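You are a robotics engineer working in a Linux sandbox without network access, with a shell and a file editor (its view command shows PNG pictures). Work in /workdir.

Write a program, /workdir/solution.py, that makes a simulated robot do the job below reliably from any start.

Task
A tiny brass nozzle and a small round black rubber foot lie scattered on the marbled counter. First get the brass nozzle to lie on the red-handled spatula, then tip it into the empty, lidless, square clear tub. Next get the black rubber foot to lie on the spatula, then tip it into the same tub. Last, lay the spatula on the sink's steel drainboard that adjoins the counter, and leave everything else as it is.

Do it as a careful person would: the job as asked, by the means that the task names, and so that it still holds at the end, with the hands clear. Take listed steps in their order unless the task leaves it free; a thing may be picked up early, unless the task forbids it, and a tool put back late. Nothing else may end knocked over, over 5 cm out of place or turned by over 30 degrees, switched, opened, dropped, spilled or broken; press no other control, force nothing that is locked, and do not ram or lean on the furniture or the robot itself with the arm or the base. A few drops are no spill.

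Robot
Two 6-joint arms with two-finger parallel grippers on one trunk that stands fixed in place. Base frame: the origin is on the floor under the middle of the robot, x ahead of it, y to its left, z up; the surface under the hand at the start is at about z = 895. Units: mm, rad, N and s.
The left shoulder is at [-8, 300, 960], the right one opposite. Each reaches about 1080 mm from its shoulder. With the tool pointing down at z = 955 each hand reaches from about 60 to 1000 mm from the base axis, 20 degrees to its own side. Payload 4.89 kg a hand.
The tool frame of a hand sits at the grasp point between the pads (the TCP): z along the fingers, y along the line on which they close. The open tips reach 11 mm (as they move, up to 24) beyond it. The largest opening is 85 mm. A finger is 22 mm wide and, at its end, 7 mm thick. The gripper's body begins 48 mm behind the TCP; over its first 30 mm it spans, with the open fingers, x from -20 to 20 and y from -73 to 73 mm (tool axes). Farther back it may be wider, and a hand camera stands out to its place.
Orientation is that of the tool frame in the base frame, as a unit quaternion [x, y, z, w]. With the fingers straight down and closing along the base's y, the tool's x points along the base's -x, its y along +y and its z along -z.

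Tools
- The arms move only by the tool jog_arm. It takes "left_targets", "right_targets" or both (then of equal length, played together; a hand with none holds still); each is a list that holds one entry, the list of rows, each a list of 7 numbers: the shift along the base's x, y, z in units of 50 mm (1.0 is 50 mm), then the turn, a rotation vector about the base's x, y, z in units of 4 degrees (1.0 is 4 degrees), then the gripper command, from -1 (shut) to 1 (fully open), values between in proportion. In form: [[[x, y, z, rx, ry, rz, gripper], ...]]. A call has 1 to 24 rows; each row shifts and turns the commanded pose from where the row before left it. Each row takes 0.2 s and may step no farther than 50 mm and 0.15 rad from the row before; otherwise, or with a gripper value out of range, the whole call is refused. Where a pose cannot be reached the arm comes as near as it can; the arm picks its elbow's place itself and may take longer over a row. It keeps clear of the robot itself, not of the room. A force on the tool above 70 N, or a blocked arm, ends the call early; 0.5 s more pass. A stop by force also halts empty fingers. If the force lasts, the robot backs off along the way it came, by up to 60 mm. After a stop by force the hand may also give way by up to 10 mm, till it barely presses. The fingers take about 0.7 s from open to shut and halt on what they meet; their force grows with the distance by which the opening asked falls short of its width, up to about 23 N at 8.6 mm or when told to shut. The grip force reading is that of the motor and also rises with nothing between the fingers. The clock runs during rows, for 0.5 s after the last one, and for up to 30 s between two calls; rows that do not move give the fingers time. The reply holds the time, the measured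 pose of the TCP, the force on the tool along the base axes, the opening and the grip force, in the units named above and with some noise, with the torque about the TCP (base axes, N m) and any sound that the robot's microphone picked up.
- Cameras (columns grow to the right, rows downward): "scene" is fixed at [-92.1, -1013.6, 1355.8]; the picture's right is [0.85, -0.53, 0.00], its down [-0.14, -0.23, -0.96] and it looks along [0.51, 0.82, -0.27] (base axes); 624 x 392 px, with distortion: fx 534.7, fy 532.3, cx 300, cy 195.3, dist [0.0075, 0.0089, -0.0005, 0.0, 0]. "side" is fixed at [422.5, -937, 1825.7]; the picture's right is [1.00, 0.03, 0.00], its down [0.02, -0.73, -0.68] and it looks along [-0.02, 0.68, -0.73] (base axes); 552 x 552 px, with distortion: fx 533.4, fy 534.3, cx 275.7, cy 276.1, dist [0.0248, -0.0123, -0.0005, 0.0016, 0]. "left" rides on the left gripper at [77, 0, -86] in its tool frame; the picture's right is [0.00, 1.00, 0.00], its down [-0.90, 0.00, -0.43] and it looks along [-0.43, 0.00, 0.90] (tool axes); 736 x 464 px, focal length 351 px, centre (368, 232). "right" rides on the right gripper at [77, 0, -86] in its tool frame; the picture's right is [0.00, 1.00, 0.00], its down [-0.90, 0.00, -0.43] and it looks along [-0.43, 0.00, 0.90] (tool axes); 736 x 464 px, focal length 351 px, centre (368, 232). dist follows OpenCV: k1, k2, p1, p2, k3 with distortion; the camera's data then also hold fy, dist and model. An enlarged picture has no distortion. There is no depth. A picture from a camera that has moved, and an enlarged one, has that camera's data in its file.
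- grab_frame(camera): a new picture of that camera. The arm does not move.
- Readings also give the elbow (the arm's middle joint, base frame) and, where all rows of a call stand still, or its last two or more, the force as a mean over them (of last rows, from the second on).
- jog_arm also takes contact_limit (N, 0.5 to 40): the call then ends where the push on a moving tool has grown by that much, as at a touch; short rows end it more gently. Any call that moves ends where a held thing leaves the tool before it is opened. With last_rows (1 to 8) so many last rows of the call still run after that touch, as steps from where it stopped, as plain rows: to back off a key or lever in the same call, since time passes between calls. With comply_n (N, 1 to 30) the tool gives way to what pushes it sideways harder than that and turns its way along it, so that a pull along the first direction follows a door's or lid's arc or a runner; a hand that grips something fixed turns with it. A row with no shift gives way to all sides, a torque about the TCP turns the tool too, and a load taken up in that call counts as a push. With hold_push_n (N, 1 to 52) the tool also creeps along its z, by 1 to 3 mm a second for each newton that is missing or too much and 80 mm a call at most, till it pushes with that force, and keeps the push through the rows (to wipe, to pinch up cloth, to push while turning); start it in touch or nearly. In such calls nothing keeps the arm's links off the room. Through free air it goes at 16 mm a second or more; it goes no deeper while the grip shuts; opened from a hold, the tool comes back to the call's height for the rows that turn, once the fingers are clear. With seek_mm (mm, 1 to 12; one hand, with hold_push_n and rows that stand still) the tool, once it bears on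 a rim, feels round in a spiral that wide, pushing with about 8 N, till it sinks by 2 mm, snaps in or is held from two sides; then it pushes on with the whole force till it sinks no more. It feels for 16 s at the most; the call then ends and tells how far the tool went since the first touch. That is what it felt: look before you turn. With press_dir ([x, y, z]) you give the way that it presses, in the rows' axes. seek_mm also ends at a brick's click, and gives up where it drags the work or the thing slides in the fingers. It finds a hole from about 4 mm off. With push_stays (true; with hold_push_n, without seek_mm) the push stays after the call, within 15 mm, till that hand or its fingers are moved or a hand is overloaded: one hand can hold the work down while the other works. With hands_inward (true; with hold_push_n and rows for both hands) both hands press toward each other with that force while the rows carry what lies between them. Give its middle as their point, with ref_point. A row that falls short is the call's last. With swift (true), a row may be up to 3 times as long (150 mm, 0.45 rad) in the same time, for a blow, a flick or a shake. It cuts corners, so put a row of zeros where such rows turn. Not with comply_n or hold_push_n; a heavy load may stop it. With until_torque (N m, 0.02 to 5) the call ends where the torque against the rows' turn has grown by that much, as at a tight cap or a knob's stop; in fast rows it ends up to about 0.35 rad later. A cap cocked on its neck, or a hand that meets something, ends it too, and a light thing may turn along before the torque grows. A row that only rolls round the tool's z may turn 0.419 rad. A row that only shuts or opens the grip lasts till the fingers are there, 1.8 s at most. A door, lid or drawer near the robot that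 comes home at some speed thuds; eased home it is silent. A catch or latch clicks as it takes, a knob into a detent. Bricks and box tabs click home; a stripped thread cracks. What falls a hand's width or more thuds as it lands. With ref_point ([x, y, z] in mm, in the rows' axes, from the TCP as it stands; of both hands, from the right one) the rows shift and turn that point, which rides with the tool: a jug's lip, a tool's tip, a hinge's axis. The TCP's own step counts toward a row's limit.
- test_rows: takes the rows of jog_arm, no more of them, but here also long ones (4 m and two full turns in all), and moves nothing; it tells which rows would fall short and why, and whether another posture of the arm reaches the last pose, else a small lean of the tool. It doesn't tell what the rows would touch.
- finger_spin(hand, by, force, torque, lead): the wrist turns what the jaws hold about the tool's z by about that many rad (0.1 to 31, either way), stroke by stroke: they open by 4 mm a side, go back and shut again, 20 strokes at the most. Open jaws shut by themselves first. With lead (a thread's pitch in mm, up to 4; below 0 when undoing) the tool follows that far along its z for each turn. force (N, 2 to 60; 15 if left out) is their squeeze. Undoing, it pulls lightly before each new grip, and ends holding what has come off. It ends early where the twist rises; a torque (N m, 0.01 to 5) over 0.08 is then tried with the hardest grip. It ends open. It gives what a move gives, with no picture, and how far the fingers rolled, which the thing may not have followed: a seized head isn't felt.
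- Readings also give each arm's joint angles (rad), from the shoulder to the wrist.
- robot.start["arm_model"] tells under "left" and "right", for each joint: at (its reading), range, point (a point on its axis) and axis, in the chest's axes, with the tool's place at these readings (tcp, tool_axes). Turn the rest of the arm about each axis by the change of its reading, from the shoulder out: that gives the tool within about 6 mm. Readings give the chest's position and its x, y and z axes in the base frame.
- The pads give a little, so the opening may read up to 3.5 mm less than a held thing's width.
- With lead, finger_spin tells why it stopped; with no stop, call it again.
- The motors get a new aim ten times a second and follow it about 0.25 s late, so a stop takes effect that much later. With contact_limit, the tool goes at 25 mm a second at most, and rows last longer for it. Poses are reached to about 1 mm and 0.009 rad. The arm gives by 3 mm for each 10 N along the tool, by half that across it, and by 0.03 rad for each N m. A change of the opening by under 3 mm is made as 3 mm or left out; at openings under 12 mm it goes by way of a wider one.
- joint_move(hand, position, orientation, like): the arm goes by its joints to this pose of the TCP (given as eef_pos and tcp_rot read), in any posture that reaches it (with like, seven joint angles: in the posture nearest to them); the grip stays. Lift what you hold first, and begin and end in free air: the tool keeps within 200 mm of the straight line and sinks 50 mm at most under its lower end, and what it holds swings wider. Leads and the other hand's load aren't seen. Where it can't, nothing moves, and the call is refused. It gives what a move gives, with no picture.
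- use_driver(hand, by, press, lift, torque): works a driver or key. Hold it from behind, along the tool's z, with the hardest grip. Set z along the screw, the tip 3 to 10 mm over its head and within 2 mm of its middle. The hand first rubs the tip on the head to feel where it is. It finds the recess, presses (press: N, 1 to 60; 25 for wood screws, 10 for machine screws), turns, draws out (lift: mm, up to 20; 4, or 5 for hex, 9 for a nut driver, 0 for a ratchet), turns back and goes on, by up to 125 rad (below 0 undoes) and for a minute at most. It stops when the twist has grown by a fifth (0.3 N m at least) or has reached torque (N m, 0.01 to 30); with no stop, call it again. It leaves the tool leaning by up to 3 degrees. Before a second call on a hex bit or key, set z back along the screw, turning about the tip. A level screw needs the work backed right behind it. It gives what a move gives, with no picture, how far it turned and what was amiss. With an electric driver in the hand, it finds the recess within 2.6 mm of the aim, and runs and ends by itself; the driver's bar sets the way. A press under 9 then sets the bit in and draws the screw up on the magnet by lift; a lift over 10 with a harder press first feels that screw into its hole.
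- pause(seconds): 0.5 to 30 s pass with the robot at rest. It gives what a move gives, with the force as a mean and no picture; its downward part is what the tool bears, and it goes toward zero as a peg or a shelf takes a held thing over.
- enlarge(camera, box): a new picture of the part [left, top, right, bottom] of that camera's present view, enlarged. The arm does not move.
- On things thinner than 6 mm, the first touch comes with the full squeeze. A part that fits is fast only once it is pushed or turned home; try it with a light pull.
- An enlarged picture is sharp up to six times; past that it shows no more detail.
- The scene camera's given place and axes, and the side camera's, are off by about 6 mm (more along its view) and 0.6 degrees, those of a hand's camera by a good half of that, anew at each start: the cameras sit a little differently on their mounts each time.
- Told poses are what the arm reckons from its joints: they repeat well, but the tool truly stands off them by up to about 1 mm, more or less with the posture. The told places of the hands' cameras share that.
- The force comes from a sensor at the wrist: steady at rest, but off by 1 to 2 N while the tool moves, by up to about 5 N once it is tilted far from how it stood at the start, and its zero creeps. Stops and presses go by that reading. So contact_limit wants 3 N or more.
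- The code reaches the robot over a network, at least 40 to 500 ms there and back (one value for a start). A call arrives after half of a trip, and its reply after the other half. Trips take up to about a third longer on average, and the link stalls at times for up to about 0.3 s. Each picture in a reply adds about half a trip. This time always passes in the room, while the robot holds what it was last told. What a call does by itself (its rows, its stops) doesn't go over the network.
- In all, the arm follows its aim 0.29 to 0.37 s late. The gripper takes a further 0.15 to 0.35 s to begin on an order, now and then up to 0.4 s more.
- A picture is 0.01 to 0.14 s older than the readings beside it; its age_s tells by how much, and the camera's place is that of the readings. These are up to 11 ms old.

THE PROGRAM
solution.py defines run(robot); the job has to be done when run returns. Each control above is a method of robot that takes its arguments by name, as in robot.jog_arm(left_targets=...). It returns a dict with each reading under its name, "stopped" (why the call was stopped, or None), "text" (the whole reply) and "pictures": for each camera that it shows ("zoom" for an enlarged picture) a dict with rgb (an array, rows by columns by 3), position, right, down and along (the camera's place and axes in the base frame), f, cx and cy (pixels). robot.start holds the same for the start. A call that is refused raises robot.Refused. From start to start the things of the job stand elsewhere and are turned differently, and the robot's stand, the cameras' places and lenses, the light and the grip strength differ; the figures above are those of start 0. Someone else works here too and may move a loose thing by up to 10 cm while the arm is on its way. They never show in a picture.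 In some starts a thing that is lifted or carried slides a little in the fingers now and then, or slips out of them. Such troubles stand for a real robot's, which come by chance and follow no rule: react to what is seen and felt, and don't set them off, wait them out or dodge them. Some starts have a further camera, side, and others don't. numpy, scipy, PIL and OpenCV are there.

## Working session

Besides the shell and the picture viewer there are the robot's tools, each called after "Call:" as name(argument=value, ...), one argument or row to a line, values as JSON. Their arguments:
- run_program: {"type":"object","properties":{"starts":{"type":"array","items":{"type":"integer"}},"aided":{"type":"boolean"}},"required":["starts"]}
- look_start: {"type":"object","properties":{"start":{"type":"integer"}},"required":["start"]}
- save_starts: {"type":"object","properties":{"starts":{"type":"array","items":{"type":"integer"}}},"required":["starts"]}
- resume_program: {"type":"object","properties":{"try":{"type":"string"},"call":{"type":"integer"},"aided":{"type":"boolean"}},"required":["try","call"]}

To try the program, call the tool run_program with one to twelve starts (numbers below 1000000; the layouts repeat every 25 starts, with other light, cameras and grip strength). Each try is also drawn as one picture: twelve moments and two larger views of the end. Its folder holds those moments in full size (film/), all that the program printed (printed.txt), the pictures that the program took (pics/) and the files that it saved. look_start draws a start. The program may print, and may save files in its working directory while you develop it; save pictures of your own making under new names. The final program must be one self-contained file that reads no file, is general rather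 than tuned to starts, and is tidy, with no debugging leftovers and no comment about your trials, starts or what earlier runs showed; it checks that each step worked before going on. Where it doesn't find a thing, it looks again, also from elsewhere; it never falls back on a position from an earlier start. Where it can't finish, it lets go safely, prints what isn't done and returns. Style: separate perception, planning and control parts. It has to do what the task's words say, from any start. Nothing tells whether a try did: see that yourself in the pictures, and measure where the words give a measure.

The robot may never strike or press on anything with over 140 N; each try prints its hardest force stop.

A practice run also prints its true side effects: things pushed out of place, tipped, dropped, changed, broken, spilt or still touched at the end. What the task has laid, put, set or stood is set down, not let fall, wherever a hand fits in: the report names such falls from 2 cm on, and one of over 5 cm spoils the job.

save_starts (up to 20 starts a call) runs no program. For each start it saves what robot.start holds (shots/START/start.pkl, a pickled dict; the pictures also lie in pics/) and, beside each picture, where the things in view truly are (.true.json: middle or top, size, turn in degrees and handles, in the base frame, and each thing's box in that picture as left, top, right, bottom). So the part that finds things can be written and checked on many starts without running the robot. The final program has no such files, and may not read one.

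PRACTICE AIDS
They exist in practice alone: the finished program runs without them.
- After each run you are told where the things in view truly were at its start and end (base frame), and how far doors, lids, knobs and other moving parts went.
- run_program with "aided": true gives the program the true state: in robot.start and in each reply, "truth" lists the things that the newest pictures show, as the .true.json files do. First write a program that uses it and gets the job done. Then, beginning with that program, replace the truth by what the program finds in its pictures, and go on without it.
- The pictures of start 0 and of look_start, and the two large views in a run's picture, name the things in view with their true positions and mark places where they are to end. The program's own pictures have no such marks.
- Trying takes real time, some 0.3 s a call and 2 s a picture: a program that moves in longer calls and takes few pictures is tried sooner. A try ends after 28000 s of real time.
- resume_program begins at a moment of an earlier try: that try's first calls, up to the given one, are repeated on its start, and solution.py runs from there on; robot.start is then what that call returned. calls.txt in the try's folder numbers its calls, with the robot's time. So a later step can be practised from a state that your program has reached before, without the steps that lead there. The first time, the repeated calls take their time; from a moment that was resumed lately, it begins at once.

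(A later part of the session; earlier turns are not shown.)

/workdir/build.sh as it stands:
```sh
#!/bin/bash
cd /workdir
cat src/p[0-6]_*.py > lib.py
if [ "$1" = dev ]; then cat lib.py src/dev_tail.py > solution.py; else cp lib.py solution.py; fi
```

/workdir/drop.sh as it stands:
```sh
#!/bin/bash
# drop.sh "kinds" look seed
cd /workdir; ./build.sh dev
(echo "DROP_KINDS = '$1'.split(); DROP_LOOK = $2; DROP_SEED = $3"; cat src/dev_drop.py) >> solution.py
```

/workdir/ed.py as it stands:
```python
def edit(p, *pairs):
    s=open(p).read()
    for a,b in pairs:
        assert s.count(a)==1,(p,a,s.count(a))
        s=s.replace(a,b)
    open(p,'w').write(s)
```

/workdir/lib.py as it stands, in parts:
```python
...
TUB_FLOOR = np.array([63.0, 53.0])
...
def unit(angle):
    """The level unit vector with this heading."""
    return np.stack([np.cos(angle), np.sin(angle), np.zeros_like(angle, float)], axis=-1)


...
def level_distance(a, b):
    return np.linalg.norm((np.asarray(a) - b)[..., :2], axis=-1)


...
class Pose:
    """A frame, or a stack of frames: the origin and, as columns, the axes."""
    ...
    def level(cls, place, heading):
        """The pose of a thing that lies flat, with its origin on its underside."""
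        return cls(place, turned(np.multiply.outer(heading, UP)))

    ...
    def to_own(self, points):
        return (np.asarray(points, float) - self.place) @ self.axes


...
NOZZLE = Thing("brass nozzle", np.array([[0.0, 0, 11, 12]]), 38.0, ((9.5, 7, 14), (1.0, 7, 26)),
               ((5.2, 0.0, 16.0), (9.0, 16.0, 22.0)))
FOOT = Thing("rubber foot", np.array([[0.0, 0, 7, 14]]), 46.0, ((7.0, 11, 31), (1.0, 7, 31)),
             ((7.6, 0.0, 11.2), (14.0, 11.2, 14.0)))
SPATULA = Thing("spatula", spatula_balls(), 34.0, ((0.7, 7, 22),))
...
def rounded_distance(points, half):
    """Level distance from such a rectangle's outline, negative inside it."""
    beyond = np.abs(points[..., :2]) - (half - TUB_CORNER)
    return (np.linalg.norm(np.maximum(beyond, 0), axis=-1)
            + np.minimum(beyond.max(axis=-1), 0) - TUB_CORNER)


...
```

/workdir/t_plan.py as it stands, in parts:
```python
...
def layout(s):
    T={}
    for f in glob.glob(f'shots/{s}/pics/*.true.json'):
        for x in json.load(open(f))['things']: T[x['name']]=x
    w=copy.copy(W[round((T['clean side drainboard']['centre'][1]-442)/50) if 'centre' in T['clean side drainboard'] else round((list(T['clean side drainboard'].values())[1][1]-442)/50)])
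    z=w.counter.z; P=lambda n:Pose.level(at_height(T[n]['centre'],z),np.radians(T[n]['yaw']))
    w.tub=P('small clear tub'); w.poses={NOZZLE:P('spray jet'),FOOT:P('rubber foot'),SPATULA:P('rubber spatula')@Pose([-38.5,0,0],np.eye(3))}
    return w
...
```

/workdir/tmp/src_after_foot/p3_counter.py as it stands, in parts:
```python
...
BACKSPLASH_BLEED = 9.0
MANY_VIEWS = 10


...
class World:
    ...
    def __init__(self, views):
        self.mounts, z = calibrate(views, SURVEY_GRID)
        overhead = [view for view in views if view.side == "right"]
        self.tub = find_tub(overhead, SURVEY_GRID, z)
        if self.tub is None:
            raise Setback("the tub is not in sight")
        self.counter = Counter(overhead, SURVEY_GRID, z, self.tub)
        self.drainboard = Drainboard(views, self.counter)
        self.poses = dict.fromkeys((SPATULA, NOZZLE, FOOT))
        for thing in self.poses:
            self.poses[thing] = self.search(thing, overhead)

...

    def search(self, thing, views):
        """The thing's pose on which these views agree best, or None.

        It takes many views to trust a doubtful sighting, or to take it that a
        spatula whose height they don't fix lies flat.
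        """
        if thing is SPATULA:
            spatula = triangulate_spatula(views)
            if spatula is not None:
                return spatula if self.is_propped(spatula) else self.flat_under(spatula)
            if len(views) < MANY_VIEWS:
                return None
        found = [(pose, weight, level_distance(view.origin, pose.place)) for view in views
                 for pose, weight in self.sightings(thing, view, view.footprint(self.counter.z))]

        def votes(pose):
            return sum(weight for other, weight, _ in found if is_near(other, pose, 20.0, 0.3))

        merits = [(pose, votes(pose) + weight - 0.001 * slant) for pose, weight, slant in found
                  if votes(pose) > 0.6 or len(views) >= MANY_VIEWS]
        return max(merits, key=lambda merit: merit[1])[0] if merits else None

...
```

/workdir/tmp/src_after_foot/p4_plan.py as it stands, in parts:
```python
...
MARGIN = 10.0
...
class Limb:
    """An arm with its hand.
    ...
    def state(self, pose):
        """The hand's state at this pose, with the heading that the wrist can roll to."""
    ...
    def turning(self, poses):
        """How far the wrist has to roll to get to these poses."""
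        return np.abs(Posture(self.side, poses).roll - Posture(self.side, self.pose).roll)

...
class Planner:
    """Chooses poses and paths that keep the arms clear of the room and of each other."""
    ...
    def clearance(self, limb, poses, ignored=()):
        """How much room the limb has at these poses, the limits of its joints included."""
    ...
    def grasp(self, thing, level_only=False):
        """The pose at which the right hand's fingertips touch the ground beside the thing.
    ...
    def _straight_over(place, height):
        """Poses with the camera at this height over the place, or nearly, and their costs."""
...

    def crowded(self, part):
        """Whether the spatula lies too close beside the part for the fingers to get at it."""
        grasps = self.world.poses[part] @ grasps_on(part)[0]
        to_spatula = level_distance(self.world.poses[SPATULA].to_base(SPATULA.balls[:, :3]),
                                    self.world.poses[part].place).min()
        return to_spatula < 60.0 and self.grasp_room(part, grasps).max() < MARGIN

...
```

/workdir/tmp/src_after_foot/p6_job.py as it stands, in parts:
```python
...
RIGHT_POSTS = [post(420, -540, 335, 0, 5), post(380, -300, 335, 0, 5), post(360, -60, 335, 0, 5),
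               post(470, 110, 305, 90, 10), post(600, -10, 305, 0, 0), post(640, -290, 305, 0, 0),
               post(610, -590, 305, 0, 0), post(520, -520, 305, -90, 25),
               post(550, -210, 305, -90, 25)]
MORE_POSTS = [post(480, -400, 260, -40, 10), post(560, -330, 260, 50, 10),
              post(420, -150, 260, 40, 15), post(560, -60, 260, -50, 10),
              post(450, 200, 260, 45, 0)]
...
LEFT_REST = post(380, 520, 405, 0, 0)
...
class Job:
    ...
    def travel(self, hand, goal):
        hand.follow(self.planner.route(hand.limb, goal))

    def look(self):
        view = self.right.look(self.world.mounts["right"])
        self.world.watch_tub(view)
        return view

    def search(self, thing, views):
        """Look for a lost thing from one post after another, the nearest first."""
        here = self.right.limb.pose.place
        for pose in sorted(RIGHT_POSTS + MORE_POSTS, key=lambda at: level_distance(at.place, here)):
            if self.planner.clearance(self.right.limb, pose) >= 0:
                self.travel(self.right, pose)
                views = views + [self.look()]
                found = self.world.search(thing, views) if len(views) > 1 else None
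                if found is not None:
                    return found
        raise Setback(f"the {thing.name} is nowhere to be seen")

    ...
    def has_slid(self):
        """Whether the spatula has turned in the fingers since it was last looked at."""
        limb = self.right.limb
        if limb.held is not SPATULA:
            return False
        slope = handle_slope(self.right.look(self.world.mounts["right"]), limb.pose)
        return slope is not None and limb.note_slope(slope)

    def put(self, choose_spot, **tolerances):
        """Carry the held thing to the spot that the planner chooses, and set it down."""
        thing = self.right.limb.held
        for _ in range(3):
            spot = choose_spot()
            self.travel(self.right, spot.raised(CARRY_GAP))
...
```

View /workdir/tmp/a.png

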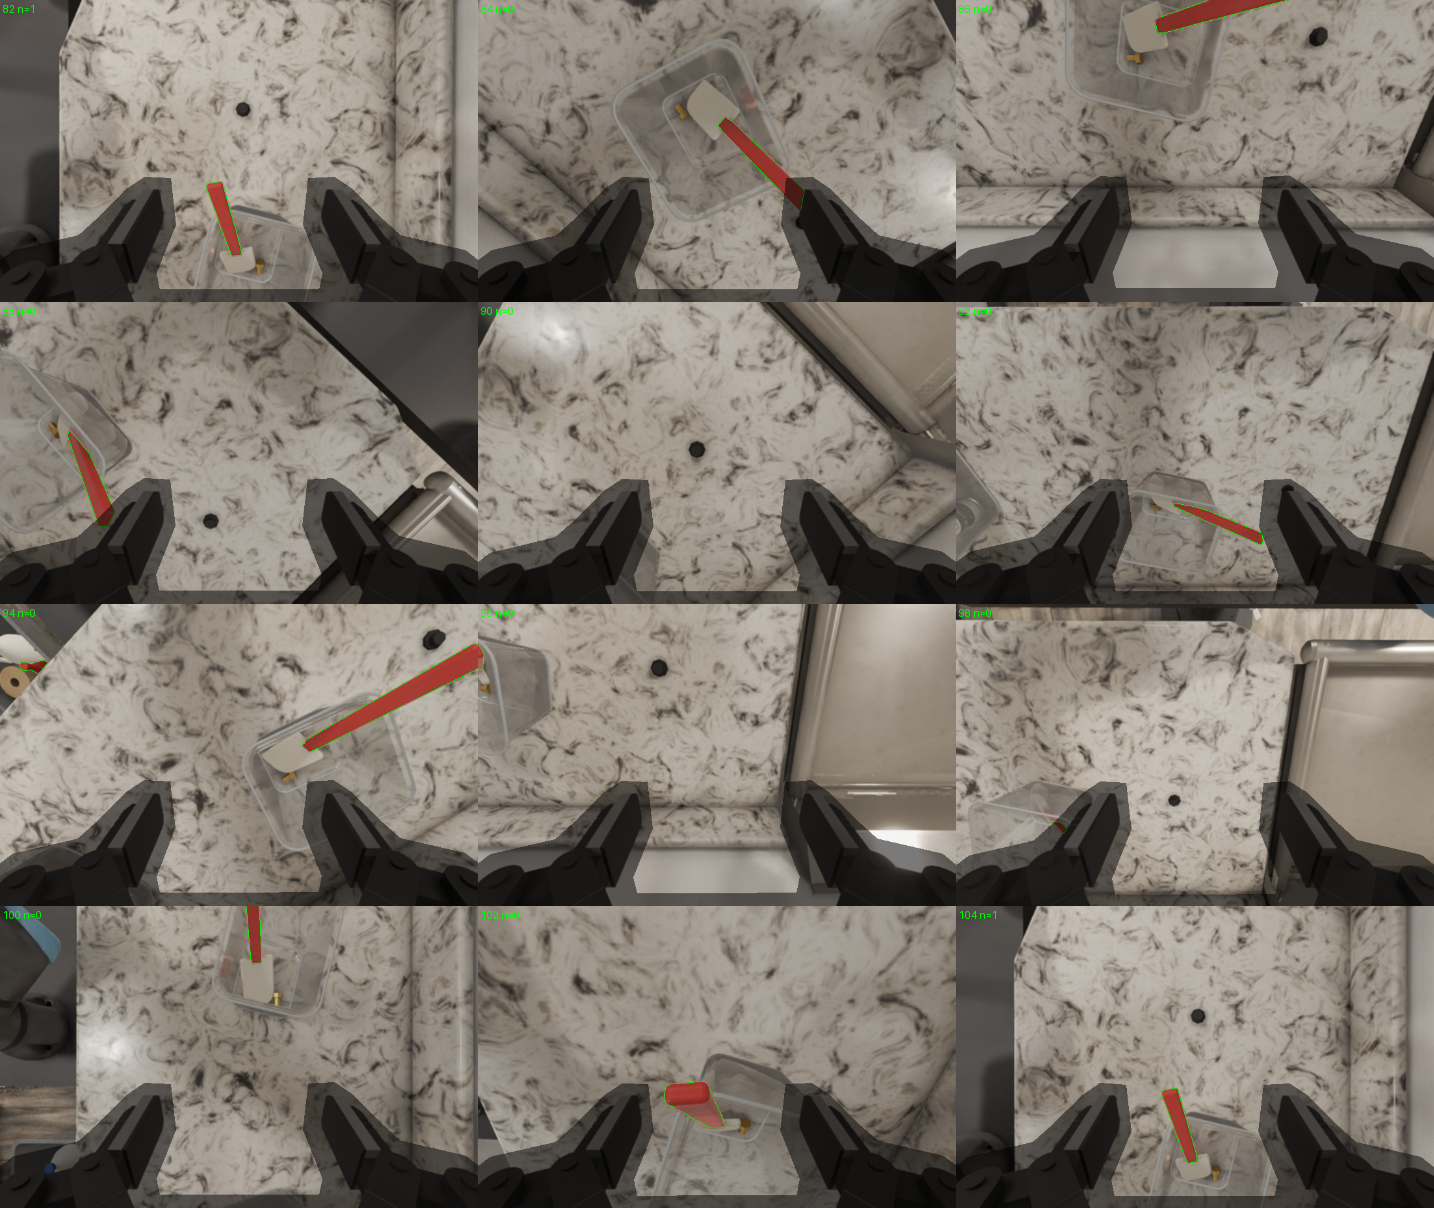

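```bash
cd /workdir && python3 - <<'E'
from ed import edit
edit('src/p3_counter.py',
('MANY_VIEWS = 10\n',''),
('self.poses[thing] = self.search(thing, overhead)','self.poses[thing] = self.search(thing, overhead, all_seen=True)'),
('''    def search(self, thing, views):
        """The thing's pose on which these views agree best, or None.

        It takes many views to trust a doubtful sighting, or to take it that a
        spatula whose height they don't fix lies flat.
        """''','''    def search(self, thing, views, all_seen):
        """The thing's pose on which these views agree best, or None.

        Only once all of the counter has been seen is a doubtful sighting taken,
        or a spatula taken to lie flat although the views don't fix its height.
        """'''),
('if len(views) < MANY_VIEWS:','if not all_seen:'),
('if votes(pose) > 0.6 or len(views) >= MANY_VIEWS]','if all_seen or votes(pose) > 0.6]'))
edit('src/p4_plan.py',
('''    def crowded(self, part):''','''    def tub_posts(self):
        """Poses from which the right camera sees round the tub, and what leans on it."""
        posts = []
        for aside in 90.0 * unit(np.radians(np.arange(0, 360, 60))):
            poses, costs = self._straight_over(self.world.tub.place + aside, 450.0)
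            posts.append(poses[np.argmin(costs + 0.15 * self.right.turning(poses)
                                         + 100.0 * (self.clearance(self.right, poses) < MARGIN))])
        return posts

    def crowded(self, part):'''))
edit('src/p6_job.py',
('''        here = self.right.limb.pose.place
        for pose in sorted(RIGHT_POSTS + MORE_POSTS, key=lambda at: level_distance(at.place, here)):
            if self.planner.clearance(self.right.limb, pose) >= 0:
                self.travel(self.right, pose)
                views = views + [self.look()]
                found = self.world.search(thing, views) if len(views) > 1 else None
                if found is not None:
                    return found
''','''        limb = self.right.limb
        posts = [pose for pose in RIGHT_POSTS + MORE_POSTS + self.planner.tub_posts()
                 if self.planner.clearance(limb, pose) >= 0]
        for pose in sorted(posts, key=lambda at: level_distance(at.place, limb.pose.place)):
            self.travel(self.right, pose)
            views = views + [self.look()]
            if len(views) > 1:
                found = self.world.search(thing, views, all_seen=len(views) >= len(posts))
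                if found is not None:
                    return found
'''))
E
./build.sh dev; cat > t_map.py <<'E'
from t_plan import *
w=layout(22); R=Limb('right',RIGHT_POSTS[-1]); L=Limb('left',LEFT_REST); pl=Planner(w,R,L); c=w.counter
t0=time.time(); P=pl.tub_posts(); print(time.time()-t0,[np.r_[p.place,np.degrees(R.state(p)[3:])] for p in P])
w.poses[SPATULA]=None; w.poses[FOOT]=None
print(c.front,c.back,c.left,w.tub.place)
for x in list(c.back-np.array([9,15,25,35,50,70,100,130,160,190,220,250]))+[c.front+20]:
    row=''
    for y in np.arange(c.left-10,-620,-15):
        w.poses[NOZZLE]=Pose.level([x,y,c.z],0.0)
        if rounded_distance(w.tub.to_own([x,y,c.z]),TUB_FLOOR)<10: row+='T'; continue
        try: pl.grasp(NOZZLE); row+='.'
        except Setback: row+='#'
    print(f'{x:.0f}',row)
E
python3 t_map.py
```

```text
0.5421288013458252 [array([ 695., -369., 1243., -135.,   -8.,   -8.]), array([ 680., -291., 1243., -135.,   -8.,   -8.]), array([ 661., -308., 1243.,  -90.,   -0.,  -11.]), array([ 616., -386., 1243.,  -90.,   -0.,  -11.]), array([ 661., -464., 1243.,  -90.,   -0.,  -11.]), array([ 680., -447., 1243., -135.,   -8.,   -8.])]
216.0 829.0 110.0 [ 706. -328.  893.]
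820 #####.............######################........
814 #####.............######################........
804 ###..................################...........
794 #....................################...........
779 .......................############.............
759 .......................##TTTTTTTT##.............
729 .......................#TTTTTTTTTT#.............
699 ........................TTTTTTTTTT..............
669 ........................TTTTTTTTTT..............
639 ................................................
609 ................................................
579 ................................................
236 ................................................
```

```bash
cd /workdir && cat slips.py | head -30; for r in runs/0{08,09,12,13,14,16,18,19,20}_*; do [ -f $r/log.txt ] && grep -B8 -m3 "SETBACK something slipped" $r/log.txt | grep "^pick\|^put\|^tip\|^stand\|SETBACK\|check_tub" | tr '\n' ';' | sed "s|^|$r: |" | cut -c1-250 && echo; done | grep -v '^$'
```

```text
import glob,re,sys
for f in sorted(glob.glob(sys.argv[1]+'/log.txt')):
    L=open(f).read().splitlines(); t0=None; out=[]; ctx=''
    for i,l in enumerate(L):
        m=re.match(r'\s+#(\d+) (\S+) (\w+) ([rl])(\d+) \[([^\]]*)\] \[([^\]]*)\] w(\S+)',l)
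        if re.match(r'(put|tip|check_tub|pick)',l): ctx=l.strip()
        if m and m[4]=='r' and m[3]=='jog_':
            w=float(m[8])
            if 'left the tool' in l: out.append(f"SLIP#{m[1]} +{float(m[2])-t0:.1f}s at[{' '.join(m[6].split())}] in '{ctx}'")
            if w>31: t0=None
            elif t0 is None and w>4: t0=float(m[2])
        if l.startswith(' note_slope') and 'True' in l: out.append('slope %.1f'%(float(l.split()[1])*57.3))
        if 'SETBACK' in l and 'slipped' not in l and (not out or out[-1]!=l.split('SETBACK')[1][:50]): out.append(l.split('SETBACK')[1][:50])
    tilts=sorted({int(x.split()[-1]) for l in L for x in re.findall(r'S\[([^\]]*)\]',l) if 1<int(x.split()[-1])<25})
    if out or tilts: print(f.split('/')[1],*out[:8],'tilts',tilts,sep='; ')
runs/014_start14: put g; put SETBACK something slipped out of the fingers;
runs/014_start15:  tip SETBACK something slipped out of the fingers;
runs/014_start17:  tip SETBACK something slipped out of the fingers;
runs/014_start20: put g; put SETBACK something slipped out of the fingers;
runs/014_start9: check_tub ; tip SETBACK something slipped out of the fingers;
runs/018_start2:  tip SETBACK something slipped out of the fingers;
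runs/018_start3: put blade_spot; put SETBACK something slipped out of the fingers;put free_spot; put SETBACK something slipped out of the fingers;put blade_spot; put SETBACK something slipped out of the fingers;
runs/019_start1:  pick SETBACK something slipped out of the fingers;
runs/019_start12: put blade_spot; put SETBACK something slipped out of the fingers;put blade_spot; put SETBACK something slipped out of the fingers;
runs/019_start3: put blade_spot; put SETBACK something slipped out of the fingers;
runs/020_start1:  pick SETBACK something slipped out of the fingers;
runs/020_start21: put blade_spot; put SETBACK something slipped out of the fingers;put blade_spot; put SETBACK something slipped out of the fingers;
runs/020_start4: put blade_spot; put SETBACK something slipped out of the fingers; stand_up SETBACK something slipped out of the fingers;
```

```bash
cd /workdir && for r in 008 009 012 013 016 018 019 020; do python3 slips.py "runs/${r}_*" | cut -c1-260; done
```

```text
008_start10;  the brass nozzle is not where it was; tilts; []
008_start11;  stopped in row 17 (right hand): the arm was block;  stopped in row 10 (right hand): the arm was block;  stopped in row 1 (right hand): the arm was blocke;  stopped in row 2 (right hand): the arm was blocke;  stopped in row 1 (right hand): the arm
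008_start12; SLIP#112 +3.7s at[431.3 -413.3 954.1] in 'put [518.  292.5 896.4] -159.8'; tilts; [2, 3, 4, 6]
008_start13;  stopped in row 10 (right hand): the arm was block;  stopped in row 4 (right hand): the arm was blocke; tilts; []
008_start2;  stopped in row 13 (left hand): the arm was blocke; SLIP#143 +3.7s at[541.8 -50.3 952.4] in 'put [498.5 304.1 895.4] -179.9'; tilts; [2, 5]
008_start3; tilts; [2]
008_start4; SLIP#103 +27.0s at[594.6 -250.9 1071.5] in 'put [ 546.  -235.7  921. ] 60.4'; tilts; [3, 4, 5]
008_start6;  the brass nozzle is not where it was;  the tub does not stay in its place; tilts; []
008_start7;  stopped in row 7 (right hand): the arm was blocke;  stopped in row 2 (right hand): the arm was blocke;  stopped in row 7 (right hand): the arm was blocke; tilts; []
008_start8; SLIP#49 +1.5s at[548.3 -20.5 959.4] in 'put [ 621.4 -154.6  938.7] -74.7'; SLIP#78 +3.4s at[625.8 -241.5 1043.3] in 'pick spatula'; SLIP#129 +1.4s at[582.6 -252.5 961.] in 'pick spatula'; SLIP#148 +2.2s at[593.9 -245.9 986.5] in 'pick spatula';  th
008_start9;  the spatula is not where it was; tilts; []
009_start11; SLIP#64 +1.7s at[419.1 -219.2 959.6] in 'pick spatula'; tilts; [2, 3, 5, 6]
009_start13; SLIP#49 +3.8s at[407.3 -254.9 973.6] in 'put [ 455.1 -270.9  939.4] 150.0'; tilts; [3, 4, 5, 8, 9, 10]
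009_start14;  the rubber foot is nowhere to be seen; tilts; []
009_start18;  the rubber foot can't be made out; tilts; []
009_start8; tilts; [2, 3, 5]
012_start13; SLIP#51 +2.1s at[335.1 -162.4 965.5] in 'put blade_spot'; tilts; [2, 3, 5]
012_start18; tilts; [3]
012_start21;  the rubber foot is not where it was; SLIP#129 +2.9s at[393.3 -213.6 955.2] in 'put drainboard_spot'; tilts; []
012_start24; SLIP#97 +4.8s at[383.8 -289.4 966.7] in 'put blade_spot'; tilts; [2, 4, 6]
012_start33; SLIP#37 +7.8s at[623.6 -289.3 938.7] in 'put free_spot'; tilts; [2, 3, 6]
012_start37;  the brass nozzle is not where it was; tilts; [3, 4, 5]
012_start38;  the brass nozzle is not where it was; tilts; []
012_start54; SLIP#96 +1.9s at[582.7 -193.2 1002.2] in 'pick spatula'; tilts; []
013_start0; tilts; [6, 7, 17]
013_start1; tilts; [15]
013_start10; slope 8.1; tilts; [2, 8, 24]
013_start15;  the brass nozzle is not where it was; tilts; []
013_start20;  the spatula is not where it was; tilts; []
013_start23; tilts; [5, 10]
013_start3; slope 3.7;  there is no clear way for the right hand; tilts; [4]
013_start5;  stopped in row 3 (right hand): the held thing lef;  the spatula can't be made out; tilts; []
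013_start6; tilts; [22]
013_start9; tilts; [22]
016_start0;  the rubber foot is not where it was; tilts; []
016_start10;  the brass nozzle is not where it was;  the spatula can't be made out; tilts; []
016_start12; slope 3.4;  stopped in row 1 (right hand): the arm was blocke;  the right hand fell short of its goal; tilts; [4]
016_start2; slope 4.5; slope 9.9; slope 14.9; tilts; [2, 3, 4, 5, 9]
016_start3;  the right hand fell short of its goal; tilts; [2, 3]
018_start1; slope 4.6; tilts; [4, 5]
018_start12; slope 3.8;  the brass nozzle can't be made out; tilts; [2, 3, 4]
018_start2; SLIP#136 +1.7s at[505.2 -229. 986.5] in 'pick spatula';  the rubber foot is not where it was; slope 3.6; slope 3.7; tilts; [2, 3, 4]
018_start3; SLIP#53 +9.4s at[582.8 -269.4 971.9] in 'put blade_spot'; SLIP#68 +2.4s at[587.3 -240.2 953.5] in 'put free_spot'; SLIP#155 +2.7s at[534.9 3.2 952.] in 'put blade_spot'; tilts; [2, 3]Traceback (most recent call last):
  File "/workdir/slips.py", line 9, in <module>
    if 'left the tool' in l: out.append(f"SLIP#{m[1]} +{float(m[2])-t0:.1f}s at[{' '.join(m[6].split())}] in '{ctx}'")
                                                        ~~~~~~~~~~~^~~
TypeError: unsupported operand type(s) for -: 'float' and 'NoneType'
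Traceback (most recent call last):
  File "/workdir/slips.py", line 9, in <module>
    if 'left the tool' in l: out.append(f"SLIP#{m[1]} +{float(m[2])-t0:.1f}s at[{' '.join(m[6].split())}] in '{ctx}'")
                                                        ~~~~~~~~~~~^~~
TypeError: unsupported operand type(s) for -: 'float' and 'NoneType'
```

```bash
cd /workdir && ./drop.sh "mid mid mid" False 0
```

```text
(no output)
```

Call:
run_program(
  starts=[24,0,6,11,13,15,18,20],
  aided=true,
)

```text
start 24: the program ran to its end; ended at 487 s after 236 calls; force stops 0; side effects: none; picture: runs/022_start24/film.png
truly, at the start (base frame, mm): spray jet middle [270.0, -147.0, 906.0], turned -65.0 degrees; rubber spatula middle [753.0, -199.0, 899.0], turned -115.0 degrees; small clear tub middle [567.0, -346.0, 957.0], turned 76.0 degrees; rubber foot middle [554.0, -105.0, 902.0], turned -141.0 degrees; clean side drainboard top [530.0, 442.0, 872.0], turned -180.0 degrees; capped wall faucet cold handle middle [794.0, -337.0, 1305.0], turned to 0.0 degrees (shut 0.0, open 90.0); capped wall faucet hot handle middle [794.0, -103.0, 1305.0], turned to 0.0 degrees (shut 0.0, open 90.0)
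truly, at the end (base frame, mm): spray jet middle [510.0, -348.0, 910.0], turned -149.0 degrees; rubber spatula middle [539.0, 298.0, 876.0], turned 0.0 degrees; small clear tub middle [506.0, -350.0, 957.0], turned 77.0 degrees; rubber foot middle [464.0, -371.0, 910.0], turned 173.0 degrees; clean side drainboard top [530.0, 442.0, 872.0], turned -180.0 degrees
truly, parts that move: capped wall faucet cold handle turns from 0 (shut) to 90 (open) degrees: 0 at the start, 0 to 0 on the way, 0 at the end; capped wall faucet hot handle turns from 0 (shut) to 90 (open) degrees: 0 at the start, 0 to 0 on the way, 0 at the end
DROP mid
Looking again: the fingers met something above the spatula.
Looking again: something slipped out of the fingers.
Looking again: something slipped out of the fingers.
Looking again: something slipped out of the fingers.
Both parts are in the tub and the spatula lies on the drainboard.

start 0: the program ran to its end; ended at 768 s after 366 calls; force stops 0; side effects: small clear tub tipped; small clear tub was pushed out of place; picture: runs/022_start0/film.png
truly, at the start (base frame, mm): spray jet middle [497.0, 74.0, 906.0], turned -58.0 degrees; rubber spatula middle [392.0, -169.0, 899.0], turned 22.0 degrees; small clear tub middle [465.0, -527.0, 957.0], turned -31.0 degrees; rubber foot middle [685.0, -119.0, 902.0], turned -106.0 degrees; clean side drainboard top [530.0, 442.0, 872.0], turned 180.0 degrees
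truly, at the end (base frame, mm): spray jet middle [642.0, -473.0, 906.0], turned -92.0 degrees; rubber spatula middle [536.0, -336.0, 904.0], turned -30.0 degrees; small clear tub middle [619.0, -436.0, 956.0], turned 38.0 degrees; rubber foot middle [685.0, -119.0, 902.0], turned -106.0 degrees; clean side drainboard top [530.0, 442.0, 872.0], turned 180.0 degrees
truly, parts that move: capped wall faucet cold handle turns from 0 (shut) to 90 (open) degrees: 0 at the start, 0 to 0 on the way, 0 at the end; capped wall faucet hot handle turns from 0 (shut) to 90 (open) degrees: 0 at the start, 0 to 0 on the way, 0 at the end
DROP mid
Looking again: something slipped out of the fingers.
Looking again: the brass nozzle is nowhere to be seen.
Looking again: the brass nozzle is nowhere to be seen.
Looking again: the brass nozzle is nowhere to be seen.
Looking again: the brass nozzle is nowhere to be seen.
Looking again: the brass nozzle is nowhere to be seen.
Looking again: the brass nozzle is nowhere to be seen.
Not done (the brass nozzle is nowhere to be seen): tip the brass nozzle into the tub; tip the rubber foot into the tub; lay the spatula on the drainboard.

start 6: the program ran to its end; ended at 385 s after 207 calls; force stops 0; side effects: none; picture: runs/022_start6/film.png
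truly, at the start (base frame, mm): spray jet middle [445.0, -14.0, 906.0], turned -161.0 degrees; rubber spatula middle [329.0, -162.0, 899.0], turned -12.0 degrees; small clear tub middle [695.0, -447.0, 957.0], turned -43.0 degrees; rubber foot middle [544.0, -125.0, 902.0], turned -151.0 degrees; clean side drainboard top [530.0, 442.0, 872.0], turned -180.0 degrees; capped wall faucet cold handle middle [794.0, -337.0, 1305.0], turned to 0.0 degrees (shut 0.0, open 90.0); capped wall faucet hot handle middle [794.0, -103.0, 1305.0], turned to 0.0 degrees (shut 0.0, open 90.0)
truly, at the end (base frame, mm): spray jet middle [688.0, -396.0, 907.0], turned -111.0 degrees; rubber spatula middle [541.0, 297.0, 876.0], turned 0.0 degrees; small clear tub middle [695.0, -447.0, 957.0], turned -43.0 degrees; rubber foot middle [637.0, -441.0, 906.0], turned -62.0 degrees; clean side drainboard top [530.0, 442.0, 872.0], turned -180.0 degrees
truly, parts that move: capped wall faucet cold handle turns from 0 (shut) to 90 (open) degrees: 0 at the start, 0 to 0 on the way, 0 at the end; capped wall faucet hot handle turns from 0 (shut) to 90 (open) degrees: 0 at the start, 0 to 0 on the way, 0 at the end
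DROP mid
Looking again: something slipped out of the fingers.
Both parts are in the tub and the spatula lies on the drainboard.

start 11: the program ran to its end; ended at 388 s after 177 calls; force stops 0; side effects: none; picture: runs/022_start11/film.png
truly, at the start (base frame, mm): spray jet middle [393.0, -8.0, 906.0], turned 157.0 degrees; rubber spatula middle [343.0, -257.0, 899.0], turned -177.0 degrees; small clear tub middle [741.0, -325.0, 957.0], turned 112.0 degrees; rubber foot middle [705.0, -21.0, 902.0], turned 7.0 degrees; clean side drainboard top [530.0, 392.0, 872.0], turned 180.0 degrees
truly, at the end (base frame, mm): spray jet middle [720.0, -284.0, 907.0], turned -70.0 degrees; rubber spatula middle [551.0, 256.0, 876.0], turned 0.0 degrees; small clear tub middle [737.0, -333.0, 957.0], turned 108.0 degrees; rubber foot middle [746.0, -286.0, 910.0], turned 166.0 degrees; clean side drainboard top [530.0, 392.0, 872.0], turned 180.0 degrees
truly, parts that move: capped wall faucet cold handle turns from 0 (shut) to 90 (open) degrees: 0 at the start, 0 to 0 on the way, 0 at the end; capped wall faucet hot handle turns from 0 (shut) to 90 (open) degrees: 0 at the start, 0 to 0 on the way, 0 at the end
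DROP mid
Looking again: something slipped out of the fingers.
Both parts are in the tub and the spatula lies on the drainboard.

start 13: the program ran to its end; ended at 855 s after 428 calls; force stops 0; side effects: spray jet on the floor; picture: runs/022_start13/film.png
truly, at the start (base frame, mm): spray jet middle [348.0, -83.0, 906.0], turned -46.0 degrees; rubber spatula middle [316.0, -198.0, 899.0], turned 15.0 degrees; small clear tub middle [613.0, -171.0, 957.0], turned -56.0 degrees; rubber foot middle [463.0, -105.0, 902.0], turned -38.0 degrees; clean side drainboard top [530.0, 442.0, 872.0], turned 180.0 degrees
truly, at the end (base frame, mm): spray jet middle [587.0, -786.0, 8.0], turned 61.0 degrees; rubber spatula middle [432.0, -272.0, 899.0], turned -2.0 degrees; small clear tub middle [613.0, -171.0, 957.0], turned -56.0 degrees; rubber foot middle [463.0, -105.0, 902.0], turned -38.0 degrees; clean side drainboard top [530.0, 442.0, 872.0], turned 180.0 degrees
truly, parts that move: capped wall faucet cold handle turns from 0 (shut) to 90 (open) degrees: 0 at the start, 0 to 0 on the way, 0 at the end; capped wall faucet hot handle turns from 0 (shut) to 90 (open) degrees: 0 at the start, 0 to 0 on the way, 0 at the end
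DROP mid
Looking again: the spatula is not where it was.
Looking again: something slipped out of the fingers.
Looking again: the brass nozzle is nowhere to be seen.
Looking again: the brass nozzle is nowhere to be seen.
Looking again: the brass nozzle is nowhere to be seen.
Looking again: the brass nozzle is nowhere to be seen.
Looking again: the brass nozzle is nowhere to be seen.
Looking again: the brass nozzle is nowhere to be seen.
Not done (the brass nozzle is nowhere to be seen): tip the brass nozzle into the tub; tip the rubber foot into the tub; lay the spatula on the drainboard.

start 15: the program ran to its end; ended at 284 s after 152 calls; force stops 0; side effects: none; picture: runs/022_start15/film.png
truly, at the start (base frame, mm): spray jet middle [469.0, -116.0, 906.0], turned -145.0 degrees; rubber spatula middle [447.0, -280.0, 899.0], turned 1.0 degrees; small clear tub middle [490.0, -524.0, 957.0], turned -12.0 degrees; rubber foot middle [570.0, -183.0, 902.0], turned 172.0 degrees; clean side drainboard top [530.0, 442.0, 872.0], turned -180.0 degrees; capped wall faucet cold handle middle [794.0, -337.0, 1305.0], turned to 0.0 degrees (shut 0.0, open 90.0); capped wall faucet hot handle middle [794.0, -103.0, 1305.0], turned to 0.0 degrees (shut 0.0, open 90.0)
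truly, at the end (base frame, mm): spray jet middle [537.0, -522.0, 907.0], turned -82.0 degrees; rubber spatula middle [538.0, 296.0, 876.0], turned 0.0 degrees; small clear tub middle [490.0, -524.0, 957.0], turned -12.0 degrees; rubber foot middle [458.0, -506.0, 910.0], turned -88.0 degrees; clean side drainboard top [530.0, 442.0, 872.0], turned -180.0 degrees
truly, parts that move: capped wall faucet cold handle turns from 0 (shut) to 90 (open) degrees: 0 at the start, 0 to 0 on the way, 0 at the end; capped wall faucet hot handle turns from 0 (shut) to 90 (open) degrees: 0 at the start, 0 to 0 on the way, 0 at the end
DROP mid
Looking again: something slipped out of the fingers.
Both parts are in the tub and the spatula lies on the drainboard.

start 18: the program ran to its end; ended at 315 s after 168 calls; force stops 0; side effects: none; picture: runs/022_start18/film.png
truly, at the start (base frame, mm): spray jet middle [458.0, -200.0, 906.0], turned 67.0 degrees; rubber spatula middle [548.0, -316.0, 899.0], turned 28.0 degrees; small clear tub middle [734.0, -63.0, 957.0], turned 94.0 degrees; rubber foot middle [415.0, -54.0, 902.0], turned -1.0 degrees; clean side drainboard top [530.0, 492.0, 872.0], turned 180.0 degrees
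truly, at the end (base frame, mm): spray jet middle [699.0, -32.0, 907.0], turned 57.0 degrees; rubber spatula middle [509.0, 318.0, 876.0], turned 0.0 degrees; small clear tub middle [733.0, -64.0, 957.0], turned 93.0 degrees; rubber foot middle [729.0, -15.0, 910.0], turned 135.0 degrees; clean side drainboard top [530.0, 492.0, 872.0], turned 180.0 degrees
truly, parts that move: capped wall faucet hot handle turns from 0 (shut) to 90 (open) degrees: 0 at the start, 0 to 0 on the way, 0 at the end; capped wall faucet cold handle turns from 0 (shut) to 90 (open) degrees: 0 at the start, 0 to 0 on the way, 0 at the end
DROP mid
Looking again: something slipped out of the fingers.
Looking again: the rubber foot is not where it was.
Both parts are in the tub and the spatula lies on the drainboard.

start 20: the program ran to its end; ended at 384 s after 197 calls; force stops 0; side effects: none; picture: runs/022_start20/film.png
truly, at the start (base frame, mm): spray jet middle [363.0, -89.0, 906.0], turned -9.0 degrees; rubber spatula middle [517.0, 22.0, 899.0], turned 175.0 degrees; small clear tub middle [691.0, -342.0, 957.0], turned -165.0 degrees; rubber foot middle [548.0, -210.0, 902.0], turned -25.0 degrees; clean side drainboard top [530.0, 392.0, 872.0], turned 180.0 degrees; capped wall faucet cold handle middle [794.0, -387.0, 1305.0], turned to 0.0 degrees (shut 0.0, open 90.0); capped wall faucet hot handle middle [794.0, -154.0, 1305.0], turned to 0.0 degrees (shut 0.0, open 90.0)
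truly, at the end (base frame, mm): spray jet middle [661.0, -328.0, 910.0], turned 112.0 degrees; rubber spatula middle [542.0, 252.0, 876.0], turned 0.0 degrees; small clear tub middle [691.0, -344.0, 957.0], turned -165.0 degrees; rubber foot middle [684.0, -313.0, 906.0], turned -44.0 degrees; clean side drainboard top [530.0, 392.0, 872.0], turned 180.0 degrees
truly, parts that move: capped wall faucet cold handle turns from 0 (shut) to 90 (open) degrees: 0 at the start, 0 to 0 on the way, 0 at the end; capped wall faucet hot handle turns from 0 (shut) to 90 (open) degrees: 0 at the start, 0 to 0 on the way, 0 at the end
DROP mid
Looking again: something slipped out of the fingers.
Looking again: the rubber foot is not where it was.
Both parts are in the tub and the spatula lies on the drainboard.
```

```bash
cd /workdir && grep -v "watch_tub" runs/022_start0/log.txt | sed 's/ M\[[^]]*\]//' | cut -c1-230 | grep -A75 -m1 "^check_tub" | head -100
```

```text
check_tub 
  #53 108.1 jog_ l18 [ 567.  -110.7 1152.5] [-104    8   33] w85.2 F[1.8, -0.2, -1.5]  |  
  #54 108.1 enla l0 [ 567.  -110.7 1152.5] [-104    8   33] w85.2 F M  |  
  #55 112.4 jog_ r11 [ 395.5 -407.1 1084.3] [-60  11 -19] w18.0 F[-0.2, 0.6, -1.5]  | N[ 425 -544  918  -31  110] S[ 413 -438 1049  -60   22] 
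  #56 113.9 jog_ r1 [ 395.4 -407.1 1084.3] [-60  11 -19] w40.4 F[-0.4, 0.3, -0.3]  | N[ 470 -531  907  -93  103] S[ 456 -462 1000  -46   97] 
  #57 115.2 jog_ r2 [ 406.5 -426.  1139.3] [-60  11 -19] w40.4 F[-0.2, 0.4, -1.3]  | N[ 472 -538  907  -79  103] 
  #58 116.8 jog_ r1 [ 406.5 -425.9 1139.6] [-60  11 -19] w0.0 F[0.0, 0.3, -1.2]  |  
 tip SETBACK something slipped out of the fingers
recover
  #59 121.4 jog_ l18 [ 379.2  519.2 1300.5] [0 0 0] w85.2 F[0.2, 0.4, 0.3]  |  
  #60 123.0 jog_ r1 [ 406.5 -426.  1139.6] [-60  11 -19] w40.0 F[0.1, 0.6, -0.9]  |  
  #61 124.1 jog_ r1 [ 412.9 -436.7 1169.3] [-60  11 -19] w40.0 F[0.4, 0.2, -0.8]  |  
  #62 126.0 jog_ r1 [ 412.8 -436.9 1169.3] [-60  11 -19] w85.2 F[0.3, 0.4, -0.9]  |  
seek spatula
search spatula 
  #63 128.1 jog_ r4 [ 460.9 -490.6 1243.9] [-45   8  -8] w85.2 F[0.5, 0.4, -1.4]  |  
  #64 128.1 grab r0 [ 460.9 -490.6 1243.9] [-45   8  -8] w85.2 F M  |  
  #65 130.3 jog_ r3 [ 480.4 -399.6 1154.3] [-40   8  -6] w85.2 F[-0.4, 0.3, -0.2]  |  
  #66 130.3 grab r0 [ 480.4 -399.6 1154.3] [-40   8  -6] w85.2 F M  |  
 search spatula -> [ 434.6 -440.  1025.5] 134.8 
  #67 133.2 jog_ r5 [ 512.4 -518.  1160.1] [-45  31 -32] w85.2 F[0.1, 0.3, -0.1]  |  
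  #68 133.2 grab r0 [ 512.4 -518.  1160.1] [-45  31 -32] w85.2 F M  |  
 sight spatula -> [ 434.6 -440.  1025.5] 134.8 
pick spatula
  #69 135.5 jog_ r3 [ 441.1 -447.2 1092.2] [-45  31 -31] w85.2 F[0.1, -0.3, -0.4]  |  
  #70 135.5 grab r0 [ 441.1 -447.2 1092.2] [-45  31 -31] w85.2 F M  |  
 sight spatula -> [ 434.6 -440.  1025.5] 134.8 
  #71 140.6 jog_ r19 [ 423.7 -428.8 1068. ] [-45  31 -31] w33.6 F[0.2, 0.7, -0.2]  |  
 touch -> None 
  #72 141.7 jog_ r1 [ 427.  -432.  1071.4] [-45  31 -32] w33.6 F[-0.1, 0.3, -0.5]  |  
  #73 142.8 jog_ r1 [ 424.5 -430.4 1068.2] [-45  31 -31] w33.6 F[0.0, 0.6, -0.5]  |  
  #74 144.4 jog_ r1 [ 424.5 -430.6 1068.5] [-45  31 -31] w9.2 F[-0.1, 0.4, 0.9]  | S[ 456 -463 1000  -45   90] T[ 464 -526  957  -31    0] 
put g
  #75 150.5 jog_ r22 [ 468.7 -306.5  952.6] [-30   0   0] w8.8 F[0.7, 0.8, 2.3]  | N[ 572 -429  910  134  103] S[ 510 -330  998  -29   90] T[ 574 -436  962  -38    4] 
  #76 150.5 grab r0 [ 468.7 -306.5  952.6] [-30   0   0] w8.8 F M  | N[ 538 -422  908 -136  100] 
 note_slope -0.639546230839814 -> True 
  #77 155.3 jog_ r11 [ 478.8 -313.4  947.1] [-30  32 -19] w8.8 F[0.5, -0.6, -1.0]  | N[ 639 -469  906  -99  104] S[ 535 -346  956  -30   90] T[ 616 -431  956   38   82] 
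  #78 155.3 grab r0 [ 478.8 -313.4  947.1] [-30  32 -19] w8.8 F M  |  
 note_slope -0.6377393283384357 -> False 
  #79 158.8 jog_ r24 [ 479.  -313.   922.3] [-30  32 -18] w8.8 F[-0.1, 0.1, -0.6] stopped in row 11 (right hand): the force on the tool changed by as much as was asked; the commanded pose now lies on the row's line, as far along a
 touch 7.0 14.0 -> 9.545716776912627 
  #80 160.5 jog_ r1 [ 479.  -313.   922.4] [-30  32 -18] w34.0 F[-0.2, 0.2, 0.0]  | N[ 638 -469  906  -92  104] S[ 536 -347  922  -30   90] 
  #81 161.5 jog_ r1 [ 495.8 -322.5  948.4] [-30  32 -18] w34.0 F[-0.5, 0.6, -0.1]  |  
  #82 163.4 jog_ r1 [ 495.8 -322.5  948.3] [-30  32 -18] w84.8 F[-0.5, 0.3, -0.2]  |  
seek brass nozzle
search brass nozzle 
  #83 168.7 jog_ r19 [ 560.1 -330.  1155.2] [50  6  8] w84.8 F[0.0, 0.3, -0.3]  | N[ 642 -473  906  -92  104] S[ 536 -336  904  -30  178] T[ 619 -436  956   38   82] 
  #84 168.7 grab r0 [ 560.1 -330.  1155.2] [50  6  8] w84.8 F M  |  
  #85 172.6 jog_ r13 [ 480.6 -399.8 1154.9] [-40   8  -7] w84.8 F[0.0, 0.4, 0.0]  |  
  #86 172.6 grab r0 [ 480.6 -399.8 1154.9] [-40   8  -7] w84.8 F M  |  
 search brass nozzle -> None 
  #87 175.6 jog_ r6 [ 379.3 -300.1 1230.1] [0 5 0] w84.8 F[0.7, 0.1, 0.0]  |  
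  #88 175.6 grab r0 [ 379.3 -300.1 1230.1] [0 5 0] w84.8 F M  |  
 search brass nozzle -> None 
  #89 180.4 jog_ r15 [ 550.2 -209.7 1200. ] [-90   0 -25] w84.8 F[-0.1, 1.2, -1.1]  |  
  #90 180.4 grab r0 [ 550.2 -209.7 1200. ] [-90   0 -25] w84.8 F M  |  
 search brass nozzle -> None 
  #91 185.0 jog_ r15 [ 640.3 -291.4 1199.9] [0 0 0] w84.8 F[0.0, 0.1, 0.0]  |  
  #92 185.0 grab r0 [ 640.3 -291.4 1199.9] [0 0 0] w84.8 F M  |  
 search brass nozzle -> None 
  #93 188.0 jog_ r7 [ 460.2 -491.1 1243.4] [-45   8  -8] w84.8 F[-0.3, 0.2, -0.3]  |  
  #94 188.0 grab r0 [ 460.2 -491.1 1243.4] [-45   8  -8] w84.8 F M  |  
 search brass nozzle -> None 
  #95 190.4 jog_ r3 [ 551.6 -490.8 1243.2] [-45   8  -8] w84.8 F[-0.6, 0.6, -0.1]  |  
  #96 190.4 grab r0 [ 551.6 -490.8 1243.2] [-45   8  -8] w84.8 F M  |  
 search brass nozzle -> None 
  #97 195.0 jog_ r13 [ 420.5 -149.9 1155.1] [40 11 10] w84.8 F[0.1, 0.4, 0.3]  |  
  #98 195.0 grab r0 [ 420.5 -149.9 1155.1] [40 11 10] w84.8 F M  |  
 search brass nozzle -> None 
  #99 200.9 jog_ r21 [ 518.5 -519.5 1199.3] [-90  -1 -25] w84.8 F[-0.1, 1.3, -0.6]  |  
  #100 200.9 grab r0 [ 518.5 -519.5 1199.3] [-90  -1 -25] w84.8 F M  |  
 search brass nozzle -> None 
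  #101 205.6 jog_ r15 [ 420.1 -540.7 1228.7] [0 5 0] w84.8 F[0.4, 0.5, -0.4]  |  
  #102 205.6 grab r0 [ 420.1 -540.7 1228.7] [0 5 0] w84.8 F M  |  
 search brass nozzle -> None 
  #103 209.3 jog_ r7 [ 416.  -568.3 1243. ] [-45   8  -8] w84.8 F[0.4, 0.5, -0.3]  |  
```

```bash
cd /workdir && grep -v "watch_tub" runs/022_start13/log.txt | sed 's/ M\[[^]]*\]//' | cut -c1-230 | grep -A22 -m1 "^check_tub"; echo; grep -n "T\[" runs/022_start24/log.txt | sed 's/ M\[[^]]*\]//' | cut -c1-230
```

```text
check_tub 
  #118 228.3 jog_ l12 [ 466.7   29.4 1206.4] [-54 -14  19] w85.1 F[0.3, 0.6, -0.7]  | N[ 587 -199 1077  -46    0] S[ 503 -220 1062   15    0] 
  #119 228.3 enla l0 [ 466.7   29.4 1206.4] [-54 -14  19] w85.1 F M  | N[ 587 -199 1076  -46    0] 
  #120 230.8 jog_ r4 [ 458.2 -231.1 1063.7] [15  2  2] w17.9 F[-0.4, 0.1, -0.6]  | N[ 587 -198 1052  -46    2] S[ 502 -220 1041   15    2] 
  #121 232.2 jog_ r1 [ 458.2 -231.1 1063.8] [15  2  2] w40.0 F[-0.3, -0.4, -0.1]  | N[ 254 -449  907  139   74] S[ 432 -272  899   -2    0] SOUND ['heard: thud']
  #122 233.4 jog_ r2 [ 460.  -229.4 1123.6] [15  2  2] w40.0 F[0.6, 0.0, -0.4]  | N[ 609 -555   47  -19  127] SOUND ['heard: thud, thud']
  #123 235.0 jog_ r1 [ 460.  -229.3 1123.7] [15  2  2] w0.0 F[0.2, -0.2, -0.2]  | N[ 628 -807    8   60  103] 
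 tip SETBACK something slipped out of the fingers
recover
  #124 238.2 jog_ l12 [ 379.4  519.8 1299.6] [0 0 0] w85.1 F[0.0, 0.2, 0.2]  | N[ 587 -786    8   61  103] 
  #125 239.8 jog_ r1 [ 459.8 -229.2 1123.8] [15  2  2] w40.0 F[0.1, -0.3, 0.1]  |  
  #126 240.8 jog_ r1 [ 461.3 -227.6 1155.6] [15  2  2] w40.0 F[-0.2, -0.1, 0.0]  |  
  #127 242.4 jog_ r1 [ 461.3 -228.  1155.8] [15  2  2] w85.1 F[-0.1, 0.0, 0.0]  |  
seek spatula
search spatula 
  #128 244.6 jog_ r5 [ 419.2 -150.1 1155. ] [40 11 10] w85.1 F[0.3, 0.0, 0.2]  |  
  #129 244.6 grab r0 [ 419.2 -150.1 1155. ] [40 11 10] w85.1 F M  |  
  #130 249.9 jog_ r21 [ 549.8 -210.6 1198.5] [-90   0 -25] w85.1 F[0.3, -0.6, -0.1]  |  
  #131 249.9 grab r0 [ 549.8 -210.6 1198.5] [-90   0 -25] w85.1 F M  |  
 search spatula -> None 
  #132 254.5 jog_ r15 [ 380.  -300.9 1230.5] [0 5 0] w85.1 F[0.1, -0.1, 0.1]  |  
  #133 254.5 grab r0 [ 380.  -300.9 1230.5] [0 5 0] w85.1 F M  |  
 search spatula -> [ 393.2 -270.3  896.6] -1.9 

1:start N[ 270 -147  906  -65    0] S[ 753 -199  899 -115    0] T[ 567 -346  957   76    0] F[ 554 -105  902 -141    0]
36:  #27 58.5 jog_ r22 [ 722.3 -271.3 1037.4] [-114  -15  -34] w85.3 F[-1.6, -0.9, -0.7]  | T[ 506 -349  957   77    0] 
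197:  #112 224.5 jog_ r1 [ 505.8 -197.5 1078. ] [-90  -1 -14] w40.0 F[-0.4, 0.4, -0.2]  | N[ 498 -402  928 -148   43] S[ 515 -318  990 -110   44] T[ 506 -350  957   77    0] 
```

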